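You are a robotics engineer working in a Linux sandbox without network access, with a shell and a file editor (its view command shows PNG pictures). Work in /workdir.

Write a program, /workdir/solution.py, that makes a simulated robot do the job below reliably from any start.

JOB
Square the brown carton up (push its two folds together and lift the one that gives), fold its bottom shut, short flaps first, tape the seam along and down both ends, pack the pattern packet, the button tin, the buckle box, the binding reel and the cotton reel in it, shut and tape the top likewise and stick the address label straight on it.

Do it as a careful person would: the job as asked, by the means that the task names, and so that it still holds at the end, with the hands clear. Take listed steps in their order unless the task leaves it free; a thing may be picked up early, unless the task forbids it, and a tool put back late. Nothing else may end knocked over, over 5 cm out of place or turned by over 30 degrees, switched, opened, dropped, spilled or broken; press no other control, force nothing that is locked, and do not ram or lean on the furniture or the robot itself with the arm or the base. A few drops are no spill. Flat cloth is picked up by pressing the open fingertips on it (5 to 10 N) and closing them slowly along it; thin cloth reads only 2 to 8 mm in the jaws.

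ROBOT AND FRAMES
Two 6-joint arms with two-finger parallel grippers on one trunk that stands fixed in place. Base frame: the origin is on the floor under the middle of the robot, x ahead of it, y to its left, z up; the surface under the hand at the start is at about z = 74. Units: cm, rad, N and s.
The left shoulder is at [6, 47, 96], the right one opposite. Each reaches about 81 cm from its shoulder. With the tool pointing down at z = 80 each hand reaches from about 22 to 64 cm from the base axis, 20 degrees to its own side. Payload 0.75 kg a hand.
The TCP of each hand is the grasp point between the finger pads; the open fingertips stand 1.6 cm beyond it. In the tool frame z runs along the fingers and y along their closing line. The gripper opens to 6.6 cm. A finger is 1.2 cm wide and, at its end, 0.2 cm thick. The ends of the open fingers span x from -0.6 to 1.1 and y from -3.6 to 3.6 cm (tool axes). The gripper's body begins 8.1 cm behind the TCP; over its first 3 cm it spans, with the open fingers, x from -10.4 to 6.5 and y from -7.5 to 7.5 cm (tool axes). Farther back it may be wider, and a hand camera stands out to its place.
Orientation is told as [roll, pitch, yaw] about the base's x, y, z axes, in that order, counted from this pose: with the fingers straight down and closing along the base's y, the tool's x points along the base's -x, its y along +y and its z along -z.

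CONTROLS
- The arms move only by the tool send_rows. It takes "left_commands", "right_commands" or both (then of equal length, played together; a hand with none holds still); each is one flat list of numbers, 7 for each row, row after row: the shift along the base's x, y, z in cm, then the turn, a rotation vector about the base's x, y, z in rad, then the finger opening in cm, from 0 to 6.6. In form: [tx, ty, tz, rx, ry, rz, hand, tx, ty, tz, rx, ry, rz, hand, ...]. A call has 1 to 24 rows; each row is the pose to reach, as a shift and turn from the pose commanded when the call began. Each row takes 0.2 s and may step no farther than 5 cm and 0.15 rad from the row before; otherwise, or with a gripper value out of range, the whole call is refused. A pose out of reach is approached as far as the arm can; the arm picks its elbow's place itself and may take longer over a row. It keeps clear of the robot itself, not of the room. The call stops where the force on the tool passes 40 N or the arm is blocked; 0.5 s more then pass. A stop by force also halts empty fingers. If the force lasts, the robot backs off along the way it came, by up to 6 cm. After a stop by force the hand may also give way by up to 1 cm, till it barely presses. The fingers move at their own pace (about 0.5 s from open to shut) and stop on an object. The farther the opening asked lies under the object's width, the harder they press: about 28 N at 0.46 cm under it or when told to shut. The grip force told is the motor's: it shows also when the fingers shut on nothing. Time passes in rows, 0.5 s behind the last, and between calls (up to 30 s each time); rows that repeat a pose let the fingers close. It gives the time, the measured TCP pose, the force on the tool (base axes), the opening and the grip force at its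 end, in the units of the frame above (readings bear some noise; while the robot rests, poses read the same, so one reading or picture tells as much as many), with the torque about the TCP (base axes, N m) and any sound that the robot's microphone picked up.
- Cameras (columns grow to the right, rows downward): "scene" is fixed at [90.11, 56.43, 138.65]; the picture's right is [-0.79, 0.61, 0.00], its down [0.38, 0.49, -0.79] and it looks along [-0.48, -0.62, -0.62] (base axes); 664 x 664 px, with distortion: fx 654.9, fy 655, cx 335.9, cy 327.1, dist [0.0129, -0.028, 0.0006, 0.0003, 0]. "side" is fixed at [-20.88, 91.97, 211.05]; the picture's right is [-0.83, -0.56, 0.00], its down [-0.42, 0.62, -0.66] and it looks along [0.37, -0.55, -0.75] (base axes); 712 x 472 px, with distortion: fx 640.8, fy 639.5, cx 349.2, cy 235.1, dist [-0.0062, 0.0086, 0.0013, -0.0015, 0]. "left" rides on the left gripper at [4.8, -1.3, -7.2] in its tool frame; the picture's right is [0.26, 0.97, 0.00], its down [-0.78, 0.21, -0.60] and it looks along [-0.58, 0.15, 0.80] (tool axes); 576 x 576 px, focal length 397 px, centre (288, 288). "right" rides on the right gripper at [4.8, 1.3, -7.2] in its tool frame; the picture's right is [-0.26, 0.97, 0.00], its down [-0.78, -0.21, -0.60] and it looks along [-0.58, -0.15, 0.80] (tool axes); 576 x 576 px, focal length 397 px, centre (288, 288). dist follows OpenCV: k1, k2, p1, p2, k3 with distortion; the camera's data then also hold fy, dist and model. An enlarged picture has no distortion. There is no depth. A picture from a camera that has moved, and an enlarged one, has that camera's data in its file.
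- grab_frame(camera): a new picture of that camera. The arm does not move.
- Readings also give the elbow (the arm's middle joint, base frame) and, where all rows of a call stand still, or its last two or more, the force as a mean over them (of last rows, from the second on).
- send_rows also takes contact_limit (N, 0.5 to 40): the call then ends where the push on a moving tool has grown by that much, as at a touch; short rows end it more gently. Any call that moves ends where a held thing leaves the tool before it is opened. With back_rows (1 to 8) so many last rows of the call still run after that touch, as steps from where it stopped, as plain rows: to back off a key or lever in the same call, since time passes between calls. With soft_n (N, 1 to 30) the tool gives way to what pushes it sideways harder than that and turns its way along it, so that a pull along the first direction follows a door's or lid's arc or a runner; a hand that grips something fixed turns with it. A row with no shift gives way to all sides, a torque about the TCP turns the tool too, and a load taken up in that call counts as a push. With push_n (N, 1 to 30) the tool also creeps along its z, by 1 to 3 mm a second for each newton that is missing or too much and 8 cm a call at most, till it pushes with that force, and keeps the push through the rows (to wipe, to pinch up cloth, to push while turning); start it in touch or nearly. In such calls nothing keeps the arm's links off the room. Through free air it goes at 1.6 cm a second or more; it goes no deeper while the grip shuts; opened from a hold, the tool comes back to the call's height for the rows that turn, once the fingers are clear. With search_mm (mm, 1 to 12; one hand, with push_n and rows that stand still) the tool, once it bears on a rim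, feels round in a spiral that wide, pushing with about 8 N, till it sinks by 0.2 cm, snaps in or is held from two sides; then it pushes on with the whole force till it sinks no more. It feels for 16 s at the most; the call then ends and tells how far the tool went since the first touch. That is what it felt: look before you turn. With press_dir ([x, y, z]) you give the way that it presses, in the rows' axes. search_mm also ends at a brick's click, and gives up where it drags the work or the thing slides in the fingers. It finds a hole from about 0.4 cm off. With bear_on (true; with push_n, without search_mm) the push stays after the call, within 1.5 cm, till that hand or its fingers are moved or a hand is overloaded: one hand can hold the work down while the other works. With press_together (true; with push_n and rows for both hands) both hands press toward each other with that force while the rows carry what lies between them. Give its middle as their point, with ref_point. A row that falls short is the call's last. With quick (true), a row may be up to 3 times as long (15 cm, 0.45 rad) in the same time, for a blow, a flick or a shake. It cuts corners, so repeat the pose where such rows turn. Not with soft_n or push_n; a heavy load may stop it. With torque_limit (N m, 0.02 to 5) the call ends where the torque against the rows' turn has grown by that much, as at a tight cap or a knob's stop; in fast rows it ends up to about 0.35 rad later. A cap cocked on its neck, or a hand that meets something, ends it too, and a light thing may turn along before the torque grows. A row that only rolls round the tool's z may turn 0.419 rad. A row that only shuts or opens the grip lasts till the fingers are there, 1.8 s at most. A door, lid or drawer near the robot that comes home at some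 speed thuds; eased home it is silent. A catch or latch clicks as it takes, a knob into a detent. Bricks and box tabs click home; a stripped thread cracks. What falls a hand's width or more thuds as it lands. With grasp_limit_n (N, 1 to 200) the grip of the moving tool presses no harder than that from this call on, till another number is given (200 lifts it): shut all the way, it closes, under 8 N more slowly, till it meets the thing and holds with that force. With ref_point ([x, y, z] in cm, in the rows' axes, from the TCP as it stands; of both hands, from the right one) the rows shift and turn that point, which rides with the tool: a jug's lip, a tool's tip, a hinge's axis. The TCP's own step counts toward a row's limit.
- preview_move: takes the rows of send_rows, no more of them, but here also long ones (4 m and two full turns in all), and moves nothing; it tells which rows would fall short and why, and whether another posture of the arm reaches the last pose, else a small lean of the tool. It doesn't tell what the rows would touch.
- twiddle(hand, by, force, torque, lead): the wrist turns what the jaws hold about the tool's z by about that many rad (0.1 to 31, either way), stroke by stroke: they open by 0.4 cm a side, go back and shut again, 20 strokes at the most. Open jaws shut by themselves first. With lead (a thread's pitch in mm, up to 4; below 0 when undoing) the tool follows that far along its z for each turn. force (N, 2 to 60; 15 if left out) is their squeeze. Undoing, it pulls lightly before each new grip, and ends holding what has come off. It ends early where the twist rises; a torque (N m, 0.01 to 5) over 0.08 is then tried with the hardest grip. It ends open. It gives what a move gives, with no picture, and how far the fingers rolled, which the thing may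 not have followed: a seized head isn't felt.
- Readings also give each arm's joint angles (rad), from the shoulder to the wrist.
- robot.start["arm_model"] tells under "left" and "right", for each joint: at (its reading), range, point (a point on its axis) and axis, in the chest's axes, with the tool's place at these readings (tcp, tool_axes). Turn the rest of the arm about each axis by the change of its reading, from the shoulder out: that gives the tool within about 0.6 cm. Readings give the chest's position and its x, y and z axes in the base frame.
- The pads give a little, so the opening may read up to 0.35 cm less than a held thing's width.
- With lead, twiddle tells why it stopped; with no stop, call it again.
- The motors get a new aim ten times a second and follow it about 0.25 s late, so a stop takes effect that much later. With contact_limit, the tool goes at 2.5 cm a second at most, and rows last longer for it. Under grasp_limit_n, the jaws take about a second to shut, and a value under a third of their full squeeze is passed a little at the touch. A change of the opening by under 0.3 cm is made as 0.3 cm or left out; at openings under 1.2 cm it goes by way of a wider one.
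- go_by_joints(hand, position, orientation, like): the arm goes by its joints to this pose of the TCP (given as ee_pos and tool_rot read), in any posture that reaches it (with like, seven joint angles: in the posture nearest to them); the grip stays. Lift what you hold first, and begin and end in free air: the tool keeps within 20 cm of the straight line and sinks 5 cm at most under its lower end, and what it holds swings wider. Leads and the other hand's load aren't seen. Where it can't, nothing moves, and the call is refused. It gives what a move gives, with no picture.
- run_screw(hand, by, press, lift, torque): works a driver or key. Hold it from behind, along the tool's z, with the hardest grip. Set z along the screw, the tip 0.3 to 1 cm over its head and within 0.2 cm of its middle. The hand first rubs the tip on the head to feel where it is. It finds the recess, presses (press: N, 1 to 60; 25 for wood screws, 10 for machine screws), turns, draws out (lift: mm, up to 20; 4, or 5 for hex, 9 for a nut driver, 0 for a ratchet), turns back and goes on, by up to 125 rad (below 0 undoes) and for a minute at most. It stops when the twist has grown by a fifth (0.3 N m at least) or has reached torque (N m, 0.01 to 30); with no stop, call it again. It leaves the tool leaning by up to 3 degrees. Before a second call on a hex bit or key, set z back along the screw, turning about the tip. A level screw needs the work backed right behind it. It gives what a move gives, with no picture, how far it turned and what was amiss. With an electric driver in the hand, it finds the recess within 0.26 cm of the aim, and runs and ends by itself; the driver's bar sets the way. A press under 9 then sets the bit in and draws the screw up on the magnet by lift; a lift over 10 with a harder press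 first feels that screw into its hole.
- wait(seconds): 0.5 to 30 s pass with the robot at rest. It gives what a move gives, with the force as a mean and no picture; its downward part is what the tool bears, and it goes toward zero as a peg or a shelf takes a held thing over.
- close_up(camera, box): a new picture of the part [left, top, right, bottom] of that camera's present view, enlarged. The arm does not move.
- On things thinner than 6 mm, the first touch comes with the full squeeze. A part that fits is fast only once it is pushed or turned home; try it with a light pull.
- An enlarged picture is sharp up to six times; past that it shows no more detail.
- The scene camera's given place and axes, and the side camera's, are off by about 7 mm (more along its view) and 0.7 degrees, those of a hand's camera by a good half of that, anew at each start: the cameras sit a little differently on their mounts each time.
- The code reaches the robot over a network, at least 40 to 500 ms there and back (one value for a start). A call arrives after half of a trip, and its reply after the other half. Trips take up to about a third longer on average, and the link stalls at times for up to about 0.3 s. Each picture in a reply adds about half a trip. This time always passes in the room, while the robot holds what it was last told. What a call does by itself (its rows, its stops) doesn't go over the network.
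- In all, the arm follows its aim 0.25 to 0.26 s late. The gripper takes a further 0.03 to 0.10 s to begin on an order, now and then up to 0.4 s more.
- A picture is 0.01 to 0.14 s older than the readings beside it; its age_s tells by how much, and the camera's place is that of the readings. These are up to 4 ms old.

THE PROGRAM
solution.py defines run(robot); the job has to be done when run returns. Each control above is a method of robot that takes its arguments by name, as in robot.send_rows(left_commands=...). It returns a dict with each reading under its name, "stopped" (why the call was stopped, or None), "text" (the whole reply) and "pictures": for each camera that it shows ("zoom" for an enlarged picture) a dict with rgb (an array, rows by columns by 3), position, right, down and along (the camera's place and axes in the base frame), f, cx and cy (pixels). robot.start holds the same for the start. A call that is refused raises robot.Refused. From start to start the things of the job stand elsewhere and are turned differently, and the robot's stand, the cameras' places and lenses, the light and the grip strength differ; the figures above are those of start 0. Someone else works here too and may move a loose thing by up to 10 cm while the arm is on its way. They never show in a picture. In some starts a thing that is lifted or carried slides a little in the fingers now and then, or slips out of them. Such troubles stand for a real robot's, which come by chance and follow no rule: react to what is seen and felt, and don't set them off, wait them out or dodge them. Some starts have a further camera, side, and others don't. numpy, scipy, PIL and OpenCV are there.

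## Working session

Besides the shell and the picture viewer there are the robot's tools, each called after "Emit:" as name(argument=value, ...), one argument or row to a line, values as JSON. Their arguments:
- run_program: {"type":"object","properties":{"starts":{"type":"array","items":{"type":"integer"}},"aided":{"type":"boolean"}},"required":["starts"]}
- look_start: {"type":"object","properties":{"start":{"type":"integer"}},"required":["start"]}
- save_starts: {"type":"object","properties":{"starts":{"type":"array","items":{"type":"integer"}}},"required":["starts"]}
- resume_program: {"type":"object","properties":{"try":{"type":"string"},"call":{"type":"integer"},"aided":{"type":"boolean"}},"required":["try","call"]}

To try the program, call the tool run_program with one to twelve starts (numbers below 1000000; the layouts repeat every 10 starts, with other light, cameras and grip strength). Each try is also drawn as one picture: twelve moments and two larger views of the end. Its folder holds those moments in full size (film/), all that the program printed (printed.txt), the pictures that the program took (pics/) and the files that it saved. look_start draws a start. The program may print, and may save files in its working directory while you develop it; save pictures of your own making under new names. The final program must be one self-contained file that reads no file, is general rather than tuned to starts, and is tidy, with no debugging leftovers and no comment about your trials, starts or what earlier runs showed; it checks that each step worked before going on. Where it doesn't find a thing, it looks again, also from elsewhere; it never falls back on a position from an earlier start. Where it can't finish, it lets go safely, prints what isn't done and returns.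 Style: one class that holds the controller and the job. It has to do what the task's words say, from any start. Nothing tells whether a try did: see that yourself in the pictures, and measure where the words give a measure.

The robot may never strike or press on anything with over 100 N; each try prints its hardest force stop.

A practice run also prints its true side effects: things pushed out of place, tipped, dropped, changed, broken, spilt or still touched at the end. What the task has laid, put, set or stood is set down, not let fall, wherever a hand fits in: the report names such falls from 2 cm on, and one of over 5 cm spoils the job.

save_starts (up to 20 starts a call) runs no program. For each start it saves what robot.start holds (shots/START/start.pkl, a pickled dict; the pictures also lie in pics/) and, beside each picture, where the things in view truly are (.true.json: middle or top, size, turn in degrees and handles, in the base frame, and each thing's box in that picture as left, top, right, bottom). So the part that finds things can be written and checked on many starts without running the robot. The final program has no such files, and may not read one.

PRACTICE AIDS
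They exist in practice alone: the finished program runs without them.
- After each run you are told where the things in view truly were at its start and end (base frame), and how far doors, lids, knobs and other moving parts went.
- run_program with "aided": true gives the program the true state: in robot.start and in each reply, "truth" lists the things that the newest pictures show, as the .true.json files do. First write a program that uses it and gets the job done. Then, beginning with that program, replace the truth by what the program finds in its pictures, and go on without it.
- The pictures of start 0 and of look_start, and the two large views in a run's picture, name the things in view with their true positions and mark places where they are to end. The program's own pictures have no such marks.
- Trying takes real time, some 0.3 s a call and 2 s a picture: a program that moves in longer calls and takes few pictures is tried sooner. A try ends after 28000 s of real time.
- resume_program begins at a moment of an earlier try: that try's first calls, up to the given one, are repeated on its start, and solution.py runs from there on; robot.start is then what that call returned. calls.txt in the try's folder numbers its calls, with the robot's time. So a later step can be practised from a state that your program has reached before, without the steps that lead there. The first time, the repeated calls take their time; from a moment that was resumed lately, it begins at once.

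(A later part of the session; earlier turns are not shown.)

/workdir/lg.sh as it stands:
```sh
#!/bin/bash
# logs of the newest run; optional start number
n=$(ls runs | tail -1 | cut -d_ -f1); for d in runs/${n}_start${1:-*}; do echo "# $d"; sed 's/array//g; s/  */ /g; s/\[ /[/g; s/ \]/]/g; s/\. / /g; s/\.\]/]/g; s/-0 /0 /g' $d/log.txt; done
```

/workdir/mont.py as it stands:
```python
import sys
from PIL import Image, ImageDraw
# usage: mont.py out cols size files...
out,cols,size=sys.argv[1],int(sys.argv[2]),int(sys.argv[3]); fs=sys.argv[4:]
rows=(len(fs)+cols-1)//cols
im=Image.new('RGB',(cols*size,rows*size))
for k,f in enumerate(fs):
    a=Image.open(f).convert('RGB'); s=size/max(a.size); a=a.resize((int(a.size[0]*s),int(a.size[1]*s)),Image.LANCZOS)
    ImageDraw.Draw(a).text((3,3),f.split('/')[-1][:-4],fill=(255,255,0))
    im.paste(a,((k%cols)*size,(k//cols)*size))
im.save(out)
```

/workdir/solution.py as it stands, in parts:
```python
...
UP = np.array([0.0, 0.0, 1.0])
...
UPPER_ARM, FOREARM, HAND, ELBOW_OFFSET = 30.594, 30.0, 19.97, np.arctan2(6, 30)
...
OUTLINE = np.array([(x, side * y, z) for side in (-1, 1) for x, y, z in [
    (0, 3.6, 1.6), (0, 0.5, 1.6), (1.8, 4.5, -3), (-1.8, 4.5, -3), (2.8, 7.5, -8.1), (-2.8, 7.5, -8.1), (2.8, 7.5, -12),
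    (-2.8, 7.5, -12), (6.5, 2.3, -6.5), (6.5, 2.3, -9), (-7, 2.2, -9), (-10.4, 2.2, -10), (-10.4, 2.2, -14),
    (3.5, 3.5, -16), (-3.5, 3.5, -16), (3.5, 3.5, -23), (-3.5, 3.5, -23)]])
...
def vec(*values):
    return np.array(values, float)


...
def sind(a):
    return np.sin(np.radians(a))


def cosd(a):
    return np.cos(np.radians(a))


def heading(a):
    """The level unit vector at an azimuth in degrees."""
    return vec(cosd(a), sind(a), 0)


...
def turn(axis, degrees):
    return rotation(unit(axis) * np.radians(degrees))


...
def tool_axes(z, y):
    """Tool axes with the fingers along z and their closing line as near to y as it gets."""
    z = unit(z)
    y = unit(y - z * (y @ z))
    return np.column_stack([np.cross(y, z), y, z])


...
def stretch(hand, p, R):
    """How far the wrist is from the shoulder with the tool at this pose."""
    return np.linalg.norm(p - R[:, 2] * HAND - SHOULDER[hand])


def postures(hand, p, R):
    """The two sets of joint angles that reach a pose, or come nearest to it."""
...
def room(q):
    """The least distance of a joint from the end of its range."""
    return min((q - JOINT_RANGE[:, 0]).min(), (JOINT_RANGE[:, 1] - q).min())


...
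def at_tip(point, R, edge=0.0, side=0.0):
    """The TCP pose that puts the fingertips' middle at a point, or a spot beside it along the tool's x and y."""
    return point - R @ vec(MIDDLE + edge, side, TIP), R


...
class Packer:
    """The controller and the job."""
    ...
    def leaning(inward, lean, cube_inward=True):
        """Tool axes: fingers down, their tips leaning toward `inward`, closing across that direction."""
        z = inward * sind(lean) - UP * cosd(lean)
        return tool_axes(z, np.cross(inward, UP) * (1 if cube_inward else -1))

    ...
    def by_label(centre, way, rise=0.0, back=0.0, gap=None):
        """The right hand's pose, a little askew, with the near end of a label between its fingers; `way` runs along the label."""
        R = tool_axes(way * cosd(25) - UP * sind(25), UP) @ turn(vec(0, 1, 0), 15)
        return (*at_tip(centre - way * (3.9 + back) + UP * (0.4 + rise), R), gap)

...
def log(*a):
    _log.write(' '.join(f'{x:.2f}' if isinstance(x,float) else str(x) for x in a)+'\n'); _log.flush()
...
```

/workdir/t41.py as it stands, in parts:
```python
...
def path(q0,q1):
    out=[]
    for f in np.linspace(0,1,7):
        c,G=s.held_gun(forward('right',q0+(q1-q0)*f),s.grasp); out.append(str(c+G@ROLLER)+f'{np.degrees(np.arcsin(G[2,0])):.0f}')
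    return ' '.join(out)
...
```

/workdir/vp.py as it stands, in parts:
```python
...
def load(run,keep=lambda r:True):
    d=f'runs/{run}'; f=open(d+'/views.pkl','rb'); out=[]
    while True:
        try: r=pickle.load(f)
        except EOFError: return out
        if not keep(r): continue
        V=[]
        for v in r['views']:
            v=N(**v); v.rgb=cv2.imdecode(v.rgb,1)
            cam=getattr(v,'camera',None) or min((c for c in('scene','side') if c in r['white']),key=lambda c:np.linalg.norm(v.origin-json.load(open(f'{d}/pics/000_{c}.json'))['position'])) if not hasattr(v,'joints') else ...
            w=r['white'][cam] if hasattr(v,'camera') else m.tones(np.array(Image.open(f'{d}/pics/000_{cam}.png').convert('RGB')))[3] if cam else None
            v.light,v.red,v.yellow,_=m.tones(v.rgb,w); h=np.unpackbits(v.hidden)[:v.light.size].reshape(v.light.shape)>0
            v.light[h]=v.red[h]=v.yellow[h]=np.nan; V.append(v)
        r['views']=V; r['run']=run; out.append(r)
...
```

```bash
cd /workdir && ./lg.sh 189 | sed -n '/pack the goods/,/tape the top/p' | cut -c1-180 | tail -42; grep -i "cotton" runs/071_start189/*.txt | grep -v log.txt | head
```

```text
#320 buckle box gap 3.89 23.9 le[0.1 0.1 -0.1]F[3 -1 4] th=87 B[f90 l90] C[38.6 -2 79.2] y89
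#326 put gap 3.89 le[-0.2 -0.2 0]F[-2 2 4] th=87 B[f90 b90 l90 r90] T[b-19] C[38.6 -2 79.2] y89
#331 fit [38 -1.9 88.6 87.8 -17.3 1.7 -18.3 0.1] v2 0.01 L95 
#333 search binding reel [61 35 0] 1.00
#335 fit [61.1 35.1 0 75.4] v1 0.00 L12 binding reel err[-0.6 0 1.6] yaw 134.0
#336 fingers free [4.6 4.3]
#340 fit [61.1 35.1 0 75.3] v1 0.00 L12 binding reel err[-0.6 0 1.5] yaw 134.0
#343 binding reel gap 5.08 23.8 le[0.1 0 -0]F[0 1 5] th=87 B[l90] T[f-17] C[38.6 -2 79.2] y89
#349 put gap 5.08 le[-0.3 -0.2 0.1]F[1 -3 4] th=87 B[f90 b90 l90 r90] T[f-17 b-19] C[38.5 -2 79.2] y88
#354 fit [38 -1.9 88.6 87.8 -17.1 1.6 -18.4 0.1] v2 0.01 L95 
#356 search cotton reel [55 42 0] 1.00
#358 fit [55 40.9 0 74.8] v1 0.00 L17 cotton reel err[-0.5 -0.6 -0.1] yaw 134.0
#359 fingers free [3 2.7]
#363 fit [55 41.3 0 75] v1 0.00 L18 cotton reel err[-0.5 -0.2 0.1] yaw 134.0
#366 cotton reel gap 3.43 24.0 le[0 -0.3 -0]F[-2 0 4] th=87 B[l90] T[f-17] C[38.6 -2 79.2] y89
#372 put gap 3.43 le[-0.4 -0.5 0.9]F[-2 3 6] th=87 B[f90 b90 r90] T[f-17 b-19] C[38.5 -2 79.2] y88
== #375 shut the top t634 real1561
#377 fit [37.9 -2 88.2 87.7 -17.1 1.6 -18.6 0.2] v2 0.02 L92 
#380 90 le[0.3 -0.1 0.2]F[2 -2 5] re[-0.1 0.3 0.1]F[1 2 6] th=87 B[l90 r90] T[f-17 b-19 l88 r89] C[38.3 -2.1 79.2] y88
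#382 over le[0.3 0.1 0.3]F[0 -4 10] re[0 0 0.2]F[1 4 10] th=87 B[f90 l90 r90] T[l128 r128] C[38.3 -2.1 79.2] y88
#384 let le[0.2 0.3 -0.1]F[8 -8 -1] re[0.1 -0.1 -0.1]F[5 6 -1] th=87 B[r90] T[f-17 b-19 l68 r89] C[38.3 -2.1 79.2] y88
#387 fit [37.9 -1.9 88.3 87.7 -16.8 66 -18.7 66] v2 0.02 L86 
#390 anchor gap 0.27
 MOVED #391 brown carton [46.2 -1.9 79.2] [43.5 1.2 79.2] near19
 MOVED #391 pattern packet [38.5 1 75.7] [37 -3.7 75.7] near16
 MOVED #391 button tin [38.4 -2.6 77.9] [39.9 -5.8 77.9] near14
 MOVED #391 buckle box [38.4 3.7 77.8] [34.5 -2.3 77.8] near16
 MOVED #391 binding reel [38.1 -2.3 80.2] [39.4 -5.8 80.2] near12
 MOVED #391 cotton reel [37.3 -10.3 76.5] [45.7 -11 76.5] near16
#395 fit [38.9 -5.1 145.6 87 -15.7 66 -18.6 66] v2 0.01 L77 err[-0.5 0.2 0 -0.2 -0.4] th=87 B[b90 r90] T[f-17 b-18 l68 r68] C[39.5 -5.3 79.2] y146
 MOVED #399 cotton reel [45.7 -11 76.5] [43.4 -14.3 76.5] near8
#400 49 le[0.3 1 -0.8]F[-2 9 7] re[-0.2 0 -0.4]F[0 1 4] th=87 B[r90] T[f47 b-18 l91 r102] C[39.6 -4.9 79.2] y147
#403 fit [39 -5 146.6 86.8 45.2 85 -17.5 85] v2 0.00 L59 err[-0.6 0.1 0 0.2 -0.6] th=87 B[f90 l90] T[f47 b-18 l91 r84] C[39.6 -5.2 79.2] y146
 MOVED #405 cotton reel [43.3 -14.4 76.5] [44.7 -13.8 76.5] near17
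#406 near 1.2 le[0.2 0.7 -0.7]F[1 14 2] re[0.5 -0.5 -0.2]F[-9 -12 0] th=88 B[f90 l90] T[f47 b17 l89 r85] C[40.2 -4.9 79.2] y151
#408 near 2.2 le[0.2 0.6 -0.6]F[2 8 2] re[0.3 -0.3 -0.3]F[-6 -8 6] th=89 B[f90 l90] T[f47 b52 l89 r88] C[40.2 -5.1 79.2] y151
#410 near 3.0 le[0.1 0.4 -0.6]F[-1 6 2] re[0.1 -0.3 0.2]F[1 -4 25] th=89 B[b90 l90] T[f47 b90 l90 r90] C[40 -5.3 79.2] y151
#412 off le[0.2 0 0]F[2 -8 -4] re[0.2 -0.3 0.2]F[0 -3 25] th=89 B[b90] T[f25 b90 l90 r90] C[40 -5.1 79.2] y152
#415 far90 le[0 0.3 0.1]F[-6 6 25] re[0.2 -0.2 0.1]F[2 -4 28] th=89 B[b90 l90] T[f90 b90 l90 r90] C[40 -5.1 79.2] y152
#418 held le[-0.1 -0.1 -0]F[-8 14 25] re[0 -0.2 -0.1]F[8 5 -1] th=89 B[f90 l90] T[f90 b90 l90 r90] C[40 -5.5 79.2] y151
#420 fit [39.4 -5.2 150.9 86.3 90.5 90 91.3 90] v2 0.01 L45 err[-0.7 0.2 0 0.2 -2.6] th=89 B[f90 l90] T[f90 b90 l90 r90] C[40 -5.5 79.2] y151
== #420 tape the top t701 real1738
```

```bash
cd /workdir && for d in runs/070_* runs/071_*; do echo -n "${d: -3} "; grep -A1 "cotton reel gap" $d/log.txt | grep -oE "(put|reel) gap [0-9.]+ [0-9.]* ?le\[[^]]*\]F\[[^]]*\]" | sed 's/  */ /g' | tr '\n' '|'; echo; done; python3 - <<'E'
import glob,os
d='runs/071_start189'; calls=[l.split() for l in open(d+'/calls.txt') if l[0].isdigit()]; shots=[int(c[0]) for c in calls if c[3] in('close_up','grab_frame')]
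files=sorted((f for f in glob.glob(d+'/pics/*.png') if '/000_' not in f),key=lambda f:int(os.path.basename(f).split('_')[0]))
print([(s,os.path.basename(f)) for s,f in zip(shots,files) if 355<s<380])
E
```

```text
140 reel gap 3.44 27.0 le[ 0.1 0.2 -0.1]F[1 1 5]|put gap 3.44 le[-0.1 0. -0. ]F[ 0 -2 1]|
150 
171 reel gap 3.48 24.2 le[ 0.2 0. -0. ]F[5 1 3]|put gap 3.48 le[-0.2 -0.1 0.1]F[ 1 -1 3]|
172 reel gap 3.44 33.0 le[ 0. -0.1 -0.1]F[0 0 2]|put gap 3.44 le[-0.2 0. -0. ]F[ 2 -3 4]|
173 
174 reel gap 3.44 21.3 le[ 0.1 -0.1 -0.1]F[-5 0 4]|put gap 3.44 le[-0.2 -0.1 -0. ]F[-2 1 3]|
175 reel gap 3.44 32.7 le[ 0. -0.2 -0.1]F[-6 -2 5]|put gap 3.44 le[-0.1 0. 0.2]F[-1 2 3]|
176 
177 reel gap 3.41 33.7 le[ 0. -0. -0.1]F[-2 0 4]|put gap 3.41 le[-0.1 0. 0.2]F[-3 2 5]|
178 
179 reel gap 3.43 20.6 le[ 0.2 -0. 0. ]F[ 0 -1 5]|put gap 3.43 le[-0.2 0.1 0.1]F[-4 6 5]|
180 reel gap 3.41 32.3 le[ 0.2 -0.1 -0.1]F[3 0 3]|put gap 3.4 le[-0.6 -1.4 2.2]F[-5 2 16]|reel gap 3.38 33.3 le[ 0. -0.1 -0.2]F[-1 0 3]|put gap 3.38 le[-0.1 -1.2 2.2]F[-3 3 8]|reel gap 3.4 33.1 le[ 0. -0.1 -0.2]F[1 0 4]|put gap 3.38 le[-0.2 -0.1 0. ]F[ 0 -1 3]|
176 reel gap 3.42 33.5 le[ 0.2 -0.1 -0. ]F[4 0 4]|put gap 3.42 le[-0.3 -0.1 0.3]F[-7 11 8]|
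181 reel gap 3.43 33.2 le[ 0.1 -0.1 -0.1]F[3 0 4]|put gap 3.43 le[-0.3 0. 0.1]F[-1 0 4]|
182 reel gap 3.43 29.9 le[ 0.1 -0.1 -0. ]F[0 1 3]|put gap 3.4 le[-0.2 -0.1 0.1]F[ 0 -2 3]|
183 reel gap 3.43 26.9 le[ 0.2 -0.1 -0. ]F[-2 1 4]|put gap 3.42 le[-0.1 -0.1 0.3]F[-7 9 7]|
184 reel gap 3.46 21.2 le[ 0.1 0.1 -0.1]F[-2 1 4]|put gap 3.46 le[-0. -0.1 0. ]F[-1 1 4]|
185 reel gap 3.44 32.7 le[ 0. -0.1 -0.2]F[ 0 -1 4]|put gap 3.44 le[-0.2 -0. 0. ]F[-4 5 5]|
186 reel gap 3.42 32.5 le[ 0. 0.1 -0.2]F[3 0 5]|put gap 3.42 le[-0.3 -0. 0. ]F[-3 1 4]|
187 reel gap 3.41 32.9 le[ 0. -0. -0.]F[-2 1 6]|put gap 3.41 le[-0.1 -0. 0.3]F[-3 4 6]|
188 reel gap 3.42 33.0 le[ 0.1 0. -0.1]F[-1 0 2]|put gap 3.42 le[-0.2 -0.1 -0. ]F[ 1 -1 3]|
189 reel gap 3.43 24.0 le[-0. -0.3 -0. ]F[-2 0 4]|put gap 3.43 le[-0.4 -0.5 0.9]F[-2 3 6]|
190 reel gap 3.45 33.2 le[ 0. 0.1 -0.2]F[1 1 3]|put gap 3.42 le[-0.3 -0. 0. ]F[ 3 -2 3]|
200 
[(356, '401_zoom.png'), (358, '403_left.png'), (359, '404_left.png'), (363, '408_left.png'), (366, '411_zoom.png'), (372, '417_zoom.png'), (376, '422_zoom.png'), (377, '423_zoom.png')]
```

```bash
cd /workdir && P=runs/071_start189/pics; Q=runs/070_start180; python3 - <<'E'
import glob,os,subprocess
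def pics(d,lo,hi):
    calls=[l.split() for l in open(d+'/calls.txt') if l[0].isdigit()]; shots=[int(c[0]) for c in calls if c[3] in('close_up','grab_frame')]
    files=sorted((f for f in glob.glob(d+'/pics/*.png') if '/000_' not in f),key=lambda f:int(os.path.basename(f).split('_')[0]))
    return [f for s,f in zip(shots,files) if lo<=s<=hi]
open('/workdir/pf.py','w').write('''import glob,os,sys
def pics(d,lo,hi):
    calls=[l.split() for l in open(d+'/calls.txt') if l[0].isdigit()]; shots=[int(c[0]) for c in calls if c[3] in('close_up','grab_frame')]
    files=sorted((f for f in glob.glob(d+'/pics/*.png') if '/000_' not in f),key=lambda f:int(os.path.basename(f).split('_')[0]))
    return [f for s,f in zip(shots,files) if lo<=s<=hi]
if __name__=='__main__': print(*pics('runs/'+sys.argv[1],int(sys.argv[2]),int(sys.argv[3])))
''')
E
grep -n "cotton reel gap" -A1 $Q/log.txt | cut -c1-60; python3 mont.py v/m.png 3 520 $(python3 pf.py 071_start189 363 377)
```

```text
145:#402 cotton reel gap 3.41 32.3 le[ 0.2 -0.1 -0.1]F[3 0 3
146-#408 put gap 3.4 le[-0.6 -1.4  2.2]F[-5  2 16] th=87 B[f
--
154:#430 cotton reel gap 3.38 33.3 le[ 0.  -0.1 -0.2]F[-1  0
155-#436 put gap 3.38 le[-0.1 -1.2  2.2]F[-3  3  8] th=87 B[
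--
162:#458 cotton reel gap 3.4 33.1 le[ 0.  -0.1 -0.2]F[1 0 4]
163-#464 put gap 3.38 le[-0.2 -0.1  0. ]F[ 0 -1  3] th=87 B[
```

View /workdir/v/m.png

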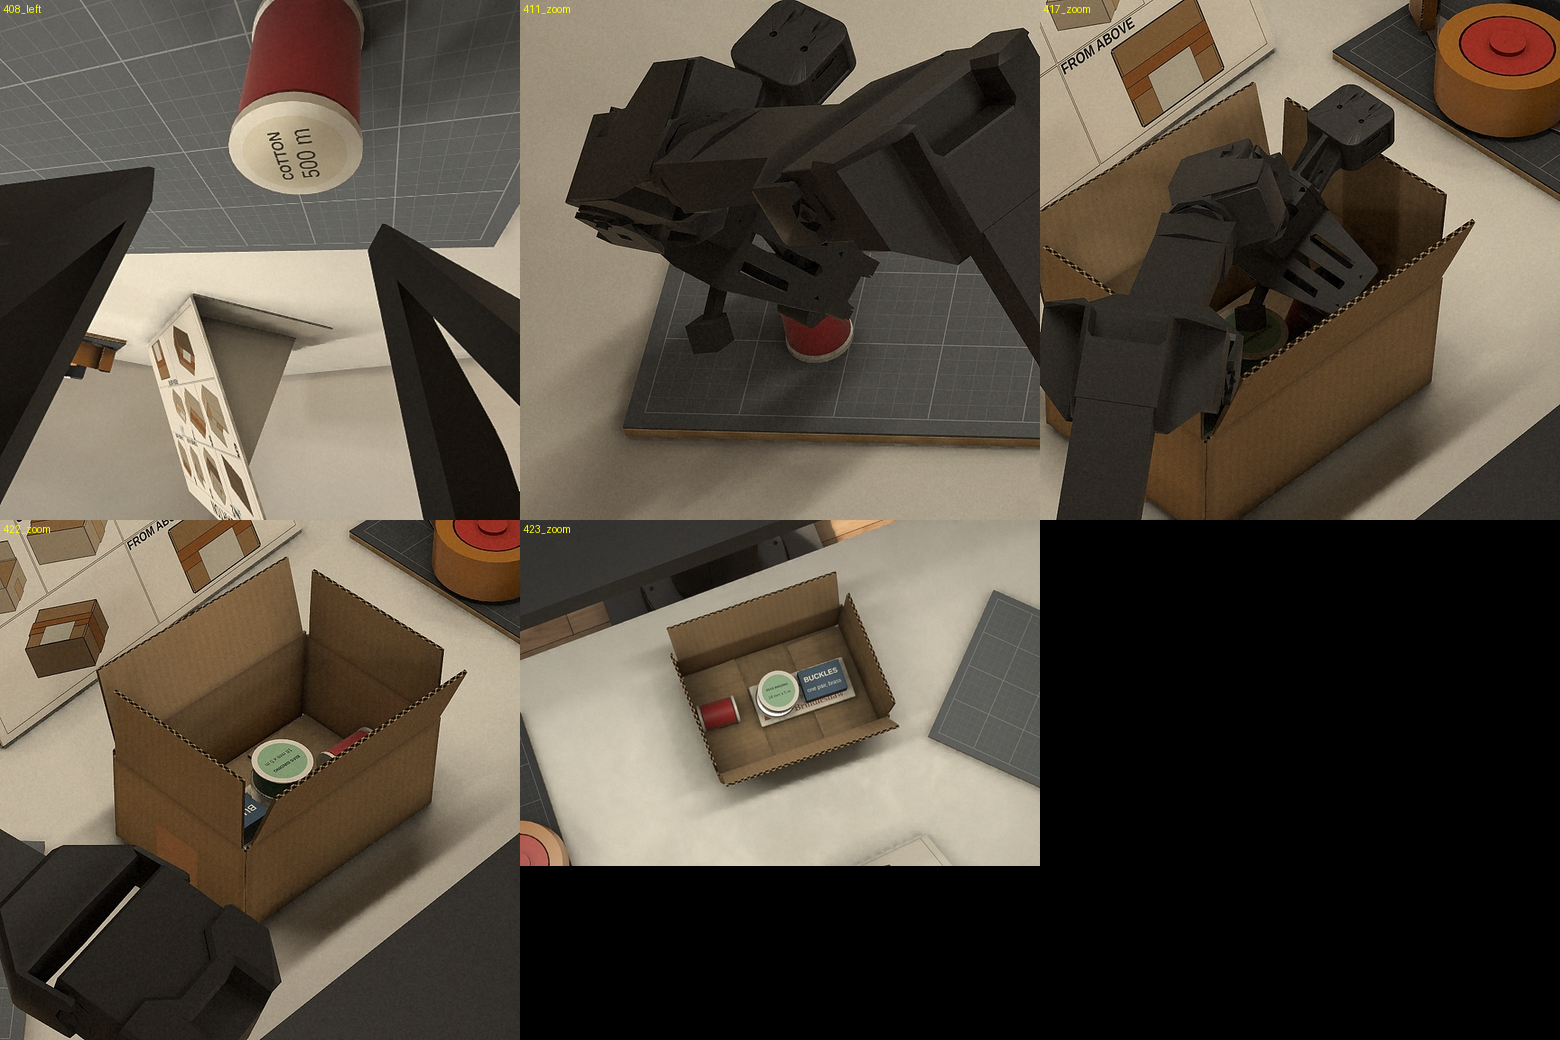

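```bash
cd /workdir && cat > t71.py <<'E'
import glob,pickle,re,numpy as np
import solution as m
from solution import *
for d in sorted(glob.glob('runs/070_*')+glob.glob('runs/071_*')):
    L=open(d+'/log.txt').read(); R=[]
    with open(d+'/views.pkl','rb') as f:
        while True:
            try: r=pickle.load(f); R.append((r['n'],r['tag'],r['truth'],r.get('x'),r.get('rim')))
            except EOFError: break
    for g in re.finditer(r'#(\d+) cotton reel gap.*\n(?:.*MOVED.*\n)*#\d+ put gap [\d.]+ le(\[[^]]*\])',L):
        n=int(g[1]); c=[r for r in R if r[0]<n and len(r[3] if r[3] is not None else [])==8][-1]; e=[r for r in R if r[0]>n and len(r[3] if r[3] is not None else [])==8]
        rim=vec(*c[3][:2],74.7); al=heading(c[3][2]); out=''
        for name in ('pattern packet','button tin','buckle box','binding reel'):
            t=c[2].get(name)
            if t: v=vec(*t['centre'])-rim; out+=f" {name[:4]} {v@al:.1f},{v@np.cross(al,UP):.1f},{v[2]:.1f}"
        t=e and e[0][2].get('cotton reel')
        if t: v=vec(*t['centre'])-rim; out+=f" END {v@al:.1f},{v@np.cross(al,UP):.1f},{v[2]:.1f}"
        print(d[5:8],d[-3:],re.sub(' +',' ',g[2]),f'lf{c[3][5]:.0f}',out)
E
python3 t71.py
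```

```text
070 140 [-0.1 0. -0. ] lf2  patt 2.9,0.4,1.0 butt -1.4,0.2,3.2 buck 5.2,0.2,3.1 bind -0.6,0.3,5.5 END -6.5,0.3,2.5
070 171 [-0.2 -0.1 0.1] lf-1  patt 2.0,0.3,1.0 butt -1.8,0.3,3.2 buck 4.5,0.3,3.1 bind -1.0,0.4,5.5 END -7.3,0.3,2.5
070 172 [-0.2 0. -0. ] lf1  patt 1.8,-0.6,1.0 butt -1.9,-0.7,3.2 buck 4.4,-0.6,3.1 bind -1.5,-0.6,5.5 END -7.2,-0.8,2.5
070 174 [-0.2 -0.1 -0. ] lf-0  patt 3.0,0.1,1.0 butt -0.9,0.2,3.2 buck 5.5,-0.2,3.1 bind -0.5,0.1,5.5 END -6.7,-0.0,2.5
070 175 [-0.1 0. 0.2] lf0  patt 2.3,-0.0,1.0 butt -1.6,-0.1,3.2 buck 5.0,-0.3,3.1 bind -1.1,-0.1,5.5 END -6.9,-0.1,2.5
070 177 [-0.1 0. 0.2] lf-0  patt 2.2,0.0,1.0 butt -1.4,-0.2,3.2 buck 5.0,-0.3,3.1 bind -0.6,0.0,5.5 END -6.8,-0.1,2.5
070 179 [-0.2 0.1 0.1] lf2  patt 2.3,0.4,1.0 butt -1.6,0.4,3.2 buck 4.9,0.2,3.1 bind -1.1,0.4,5.5 END -6.5,0.2,2.5
070 180 [-0.6 -1.4 2.2] lf12  patt 3.6,-0.3,1.0 butt -5.1,-0.4,2.1 buck 2.7,-0.4,3.0 bind -0.9,-0.2,5.2 END 38.7,-2.4,2.7
070 180 [-0.1 -1.2 2.2] lf10  patt 4.5,-0.4,1.0 butt -3.5,-0.5,2.3 buck 3.5,-0.5,3.1 bind 0.2,-0.5,5.5 END 39.0,-2.3,2.7
070 180 [-0.2 -0.1 0. ] lf10  patt 4.6,-0.4,1.0 butt -3.0,-0.6,2.6 buck 3.8,-0.5,3.1 bind 0.6,-0.2,5.7 END -6.4,-0.2,2.5
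071 176 [-0.3 -0.1 0.3] lf-0  patt 2.2,0.1,1.0 butt -2.4,0.1,3.2 buck 4.6,0.0,3.1 bind -1.7,0.3,5.5 END -7.3,-0.1,2.5
071 181 [-0.3 0. 0.1] lf-0  patt 2.2,0.3,1.0 butt -1.8,0.2,3.2 buck 4.8,0.3,3.1 bind -0.9,0.2,5.5 END -6.9,0.1,2.5
071 182 [-0.2 -0.1 0.1] lf3  patt 2.0,-0.2,1.0 butt -1.9,-0.4,3.2 buck 4.6,-0.3,3.1 bind -1.3,-0.2,5.5 END -7.1,-0.3,2.5
071 183 [-0.1 -0.1 0.3] lf1  patt 2.3,-0.1,1.0 butt -1.1,-0.4,3.2 buck 5.5,-0.3,3.1 bind -0.6,-0.3,5.5 END -6.9,-0.3,2.5
071 184 [-0. -0.1 0. ] lf0  patt 3.0,0.2,1.0 butt -1.0,0.4,3.2 buck 5.6,0.1,3.1 bind -0.3,0.2,5.5 END -6.8,0.3,2.5
071 185 [-0.2 -0. 0. ] lf0  patt 2.6,-0.0,1.0 butt -1.5,-0.0,3.2 buck 5.1,-0.2,3.1 bind -0.9,-0.1,5.5 END -7.0,-0.1,2.5
071 186 [-0.3 -0. 0. ] lf-1  patt 2.1,0.6,1.0 butt -1.8,0.5,3.2 buck 4.6,0.6,3.1 bind -1.3,0.5,5.5 END -7.0,0.4,2.5
071 187 [-0.1 -0. 0.3] lf0  patt 2.2,-0.0,1.0 butt -1.5,-0.1,3.2 buck 5.6,-0.0,3.1 bind -0.8,-0.1,5.5 END -7.0,-0.1,2.5
071 188 [-0.2 -0.1 -0. ] lf3  patt 2.3,-0.1,1.0 butt -1.2,0.1,3.2 buck 5.1,0.1,3.1 bind -0.7,0.0,5.5 END -7.0,0.1,2.5
071 189 [-0.4 -0.5 0.9] lf2  patt 2.2,0.5,1.0 butt -1.4,0.4,3.2 buck 5.0,0.3,3.1 bind -1.1,0.1,5.5 END -8.5,-0.5,1.8
071 190 [-0.3 -0. 0. ] lf3  patt 2.2,0.4,1.0 butt -1.3,0.2,3.2 buck 5.0,0.1,3.1 bind -0.8,-0.1,5.5 END -6.6,-0.1,2.5
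```

```bash
cd /workdir && cat > t68.py <<'E'
from solution import *
from scipy.spatial import cKDTree
import itertools
def cloud(h,p,R):
    parts=[part.reshape(-1,3) for part in np.split(OUTLINE.reshape(2,-1,3),[4,8,13],axis=1)]
    O=OUTLINE.reshape(2,-1,3); parts=[O[:,:4],O[:,2:6],O[:,4:8],np.concatenate([O[:,8:10],[[(2,-2,-9)],[(2,2,-9)]]],1),O[:,10:13],O[:,13:]]
    P=[]
    for s in parts:
        for a,b in itertools.combinations(s.reshape(-1,3),2): P+= [a+(b-a)*f for f in np.linspace(0,1,7)]
    return p+np.array(P)@R.T
def by(centre,way,rise,back,askew):
    R=tool_axes(way*cosd(25)-UP*sind(25),UP)@turn(vec(0,1,0),askew); return at_tip(centre-way*(3.9+back)+UP*(0.4+rise),R)
for askew in (15,25,35,45):
  print('askew',askew)
  for x,y,yaw in ((42.9,-39.5,-5.5),(54.4,-40.7,4),(45.5,-55.1,-1),(51,-50.5,-1)):
    o=''
    for rise,back in ((8,4),(0,4),(0,0),(12,0)):
        p,R=by(vec(x,y,82.4),heading(yaw),rise,back,askew); q=postures('right',p,R)[1]; o+=f' {q[3:].round(1)} s{stretch("right",p,R):.0f} r{room(q):.1f} low{(p+OUTLINE@R.T)[:,2].min():.0f}'
    print('  feeder',o)
  along=heading(150); side=np.cross(UP,along); way=-along; centre=vec(39.7,-5.8,84.55)+side*3.2; o=''
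  for rise,back in ((9,0),(0.7,0),(1.9,4.5),(10,6.5)):
        p,R=by(centre,way,rise,back,askew); q=postures('right',p,R)[1]; o+=f' {q[3:].round(1)} s{stretch("right",p,R):.0f} r{room(q):.1f} w{(p-R[:,2]*HAND).round()}'
  print('  carton',o)
  res=[]
  for phi in range(60,121,10):
   for lean in (20,30,40):
    for roll in range(-180,180,45):
      worst=99; ok=True; info=None
      for yaw,x,y in ((146,39.5,-6),(154,40.5,-5.3)):
        along=heading(yaw); side=np.cross(UP,along); way=-along; centre=vec(x,y,84.55)+side*3.2
        R=Packer.leaning(-heading(phi),lean)@turn(UP,roll); p,R=at_tip(centre+way*3.0-side*1.5,R)
        q=postures('left',p,R)[0]
        if stretch('left',p,R)>58.3 or room(q)<0.25 or q[4]<0.45 or abs(q[3])>1.4: ok=False; break
        L=cloud('left',p,R); low=(p+OUTLINE[(OUTLINE[:,2]<-4)]@R.T)[:,2].min()-84.55
        if low<2: ok=False; break
        T=cKDTree(L)
        for rise,back in ((0.7,0),(1.9,4.5)):
            worst=min(worst,T.query(cloud('right',*by(centre,way,rise,back,askew)))[0].min())
        info=(q,stretch('left',p,R),low)
      if ok: res.append((worst,phi,lean,roll,info))
  for r in sorted(res,key=lambda r:-r[0])[:5]: print(f'   {r[0]:.1f}',r[1:4],r[4][0].round(2),f'{r[4][1]:.1f} {r[4][2]:.1f}')
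E
python3 t68.py
```

```text
askew 15
  feeder  [ 0.3 -0.7  1.5] s11 r0.1 low87 [ 0.2 -1.4  1.7] s11 r0.1 low79 [ 0.1 -1.2  1.7] s15 r0.3 low79 [ 0.2 -0.4  1.6] s16 r0.3 low91
  feeder  [-0.6 -0.7  2. ] s23 r0.5 low87 [-0.5 -1.   1.8] s23 r0.5 low79 [-0.5 -0.9  1.8] s27 r0.7 low79 [-0.8 -0.5  2.2] s27 r0.7 low91
  feeder  [-1.3 -1.   2.2] s19 r0.4 low87 [-1.1 -1.1  1.7] s19 r0.4 low79 [-1.  -1.1  1.8] s22 r0.5 low79 [-1.4 -0.9  2.5] s23 r0.5 low91
  feeder  [-1.  -0.8  2.1] s21 r0.5 low87 [-0.8 -1.1  1.8] s21 r0.5 low79 [-0.7 -1.   1.8] s24 r0.6 low79 [-1.1 -0.7  2.4] s25 r0.6 low91
  carton  [ 1.9 -1.4  0.7] s46 r0.5 w[ 15.  -2. 103.] [ 1.9 -1.3  0.8] s46 r0.5 w[15. -2. 94.] [ 2.  -1.4  0.8] s47 r0.4 w[12. -0. 96.] [ 2.  -1.5  0.6] s49 r0.3 w[ 10.   1. 104.]
   3.1 (80, 40, -135) [ 0.8  0.9  0.9  0.7  1.  -2. ] 57.0 2.4
   2.9 (80, 40, 45) [0.8 0.9 0.9 0.7 1.  1.1] 57.1 2.6
   2.9 (90, 30, 45) [0.9 0.9 0.8 0.4 1.  1.5] 57.8 4.6
   2.8 (80, 40, 90) [0.8 1.  0.8 0.7 1.  0.4] 57.4 2.6
   2.6 (90, 40, -135) [ 0.8  0.9  1.   0.6  0.8 -1.9] 55.3 2.4
askew 25
  feeder  [-0.4 -0.8  1.9] s11 r0.1 low87 [-0.3 -1.5  1.7] s12 r0.2 low79 [-0.4 -1.3  1.7] s15 r0.3 low79 [-0.7 -0.6  2.2] s16 r0.3 low91
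  feeder  [-1.  -0.8  2.2] s24 r0.6 low87 [-0.8 -1.   1.9] s25 r0.6 low79 [-0.8 -1.   2. ] s28 r0.7 low79 [-1.1 -0.7  2.5] s29 r0.6 low91
  feeder  [-1.6 -1.1  2.3] s22 r0.5 low87 [-1.4 -1.2  1.9] s23 r0.5 low79 [-1.3 -1.1  2. ] s25 r0.6 low79 [-1.6 -1.1  2.5] s26 r0.5 low91
  feeder  [-1.3 -1.   2.3] s23 r0.6 low87 [-1.1 -1.1  1.9] s24 r0.6 low79 [-1.1 -1.   2. ] s27 r0.7 low79 [-1.4 -0.9  2.5] s27 r0.5 low91
  carton  [ 1.8 -1.2  0.8] s42 r0.6 w[ 15.  -6. 102.] [ 1.7 -1.2  1. ] s42 r0.6 w[15. -6. 94.] [ 1.8 -1.2  0.9] s43 r0.6 w[11. -4. 95.] [ 1.9 -1.3  0.7] s45 r0.5 w[  9.  -3. 103.]
   3.6 (80, 40, -135) [ 0.8  0.9  0.9  0.7  1.  -2. ] 57.0 2.4
   3.3 (80, 40, 45) [0.8 0.9 0.9 0.7 1.  1.1] 57.1 2.6
   3.2 (80, 40, 90) [0.8 1.  0.8 0.7 1.  0.4] 57.4 2.6
   3.1 (80, 40, -90) [ 0.8  0.9  0.9  0.7  0.9 -2.8] 56.8 2.6
   3.0 (90, 30, 45) [0.9 0.9 0.8 0.4 1.  1.5] 57.8 4.6
askew 35
  feeder  [-0.9 -1.   2.1] s13 r0.2 low87 [-0.7 -1.4  1.6] s14 r0.2 low79 [-0.7 -1.3  1.8] s17 r0.3 low79 [-1.1 -0.8  2.4] s18 r0.4 low91
  feeder  [-1.3 -1.   2.4] s27 r0.7 low87 [-1.1 -1.1  2.1] s27 r0.7 low79 [-1.1 -1.   2.2] s31 r0.7 low79 [-1.4 -0.9  2.6] s31 r0.5 low91
  feeder  [-1.7 -1.3  2.4] s26 r0.6 low87 [-1.6 -1.2  2.1] s26 r0.6 low79 [-1.6 -1.2  2.1] s29 r0.6 low79 [-1.7 -1.2  2.6] s29 r0.5 low91
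  feeder  [-1.5 -1.1  2.4] s26 r0.7 low87 [-1.4 -1.2  2.1] s27 r0.7 low79 [-1.3 -1.1  2.2] s30 r0.7 low79 [-1.5 -1.1  2.6] s30 r0.5 low91
  carton  [ 1.6 -1.1  0.9] s39 r0.8 w[ 15. -10. 101.] [ 1.5 -1.1  1.2] s38 r0.6 w[ 15. -10.  93.] [ 1.6 -1.1  1.1] s40 r0.6 w[11. -7. 94.] [ 1.7 -1.2  0.9] s41 r0.6 w[  9.  -6. 102.]
   3.7 (80, 40, 45) [0.8 0.9 0.9 0.7 1.  1.1] 57.1 2.6
   3.7 (80, 40, 90) [0.8 1.  0.8 0.7 1.  0.4] 57.4 2.6
   3.5 (80, 40, -135) [ 0.8  0.9  0.9  0.7  1.  -2. ] 57.0 2.4
   3.5 (80, 40, -90) [ 0.8  0.9  0.9  0.7  0.9 -2.8] 56.8 2.6
   3.0 (90, 30, 45) [0.9 0.9 0.8 0.4 1.  1.5] 57.8 4.6
askew 45
  feeder  [-1.2 -1.2  2.2] s15 r0.3 low86 [-1.1 -1.3  1.7] s17 r0.3 low78 [-1.1 -1.3  1.9] s20 r0.5 low78 [-1.3 -1.1  2.5] s20 r0.4 low90
  feeder  [-1.5 -1.2  2.5] s30 r0.6 low86 [-1.4 -1.2  2.2] s31 r0.6 low78 [-1.4 -1.2  2.3] s34 r0.6 low78 [-1.5 -1.1  2.7] s34 r0.4 low90
  feeder  [-1.9 -1.4  2.4] s29 r0.4 low86 [-1.8 -1.3  2.2] s30 r0.5 low78 [-1.7 -1.3  2.2] s33 r0.5 low78 [-1.8 -1.4  2.6] s32 r0.4 low90
  feeder  [-1.7 -1.3  2.5] s30 r0.6 low86 [-1.6 -1.3  2.2] s31 r0.6 low78 [-1.5 -1.2  2.3] s34 r0.6 low78 [-1.7 -1.2  2.7] s33 r0.4 low90
  carton  [ 1.3 -1.   1.1] s35 r0.9 w[ 15. -13. 100.] [ 1.2 -1.   1.4] s35 r0.7 w[ 15. -13.  92.] [ 1.3 -1.1  1.3] s36 r0.7 w[ 11. -11.  93.] [ 1.5 -1.1  1. ] s38 r0.8 w[ 10. -10. 101.]
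   4.0 (80, 40, 90) [0.8 1.  0.8 0.7 1.  0.4] 57.4 2.6
   4.0 (80, 40, 45) [0.8 0.9 0.9 0.7 1.  1.1] 57.1 2.6
   3.5 (80, 40, -135) [ 0.8  0.9  0.9  0.7  1.  -2. ] 57.0 2.4
   3.4 (80, 40, -90) [ 0.8  0.9  0.9  0.7  0.9 -2.8] 56.8 2.6
   3.1 (90, 30, -90) [ 0.9  0.9  0.8  0.4  1.  -2.4] 57.6 4.7
```

```bash
cd /workdir && cat > t68.py <<'E'
from solution import *
from scipy.spatial import cKDTree
import itertools
def cloud(p,R,gap):
    O=OUTLINE.reshape(2,-1,3).copy(); O[:,0,1]=np.sign(O[:,0,1])*(gap/2+0.3); O[:,2:4,1]=np.sign(O[:,2:4,1])*(gap/2+2.3)
    parts=[O[:,:4],O[:,2:6],O[:,4:8],np.concatenate([O[:,8:10],[[(2,-2,-9)],[(2,2,-9)]]],1),O[:,10:13],O[:,13:]]
    P=[]
    for s in parts:
        for a,b in itertools.combinations(s.reshape(-1,3),2): P+= [a+(b-a)*f for f in np.linspace(0,1,7)]
    return p+np.array(P)@R.T
for phi,lean,roll in [(100,30,0),(100,30,45),(100,30,60),(100,30,75),(95,35,45),(95,35,60),(95,35,75),(90,35,45),(90,35,60),(90,38,60),(85,38,45),(85,38,60)]:
    o=''
    for a in (4.2,2.0):
      worst=99;st=0
      for yaw,x,y in ((146,39.5,-6),(154,40.5,-5.3)):
        along=heading(yaw); side=np.cross(UP,along); way=-along; centre=vec(x,y,84.55)+side*3.2
        R0=Packer.leaning(-heading(phi),lean)@turn(UP,roll); p,R=at_tip(centre+way*a-side*2,R0)
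        q=postures('left',p,R)[0]; T=cKDTree(cloud(p,R,0))
        for rise,back in ((0.7,0),(1.9,4.5),(6,5.5),(10,6.5)):
            worst=min(worst,T.query(cloud(*Packer.by_label(centre,way,rise,back)[:2],1.5))[0].min())
        st=max(st,stretch('left',*at_tip(centre+way*4.2+side*2+UP*1.5,R0)))
      o+=f' {worst:.1f}'
    print(phi,lean,roll,o,q.round(1),f'far stretch {st:.1f} low {(p+OUTLINE[(OUTLINE[:,2]<-4)]@R.T)[:,2].min()-84.55:.1f}')
E
python3 t68.py
```

```text
100 30 0  2.2 1.0 [0.9 0.8 1.  0.3 0.8 2.5] far stretch 59.4 low 4.7
100 30 45  2.8 2.5 [0.9 0.8 1.  0.3 0.8 1.7] far stretch 59.6 low 4.6
100 30 60  4.2 2.5 [0.9 0.8 1.  0.3 0.8 1.4] far stretch 59.7 low 4.4
100 30 75  3.1 1.5 [0.9 0.8 1.  0.3 0.9 1.2] far stretch 59.8 low 4.4
95 35 45  4.0 2.3 [0.9 0.8 1.1 0.5 0.8 1.5] far stretch 58.6 low 3.6
95 35 60  3.8 2.2 [0.9 0.8 1.1 0.5 0.8 1.2] far stretch 58.7 low 3.3
95 35 75  3.1 1.9 [0.9 0.8 1.1 0.5 0.8 1. ] far stretch 58.8 low 3.3
90 35 45  4.8 3.2 [0.9 0.9 1.  0.5 0.8 1.4] far stretch 59.2 low 3.6
90 35 60  4.0 2.4 [0.9 0.9 1.  0.5 0.8 1.1] far stretch 59.3 low 3.3
90 38 60  3.8 2.4 [0.8 0.8 1.1 0.6 0.8 1. ] far stretch 58.5 low 2.7
85 38 45  5.1 3.4 [0.8 0.9 1.  0.6 0.9 1.2] far stretch 59.2 low 3.0
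85 38 60  4.2 2.9 [0.8 0.9 1.  0.6 0.9 0.9] far stretch 59.3 low 2.7
```

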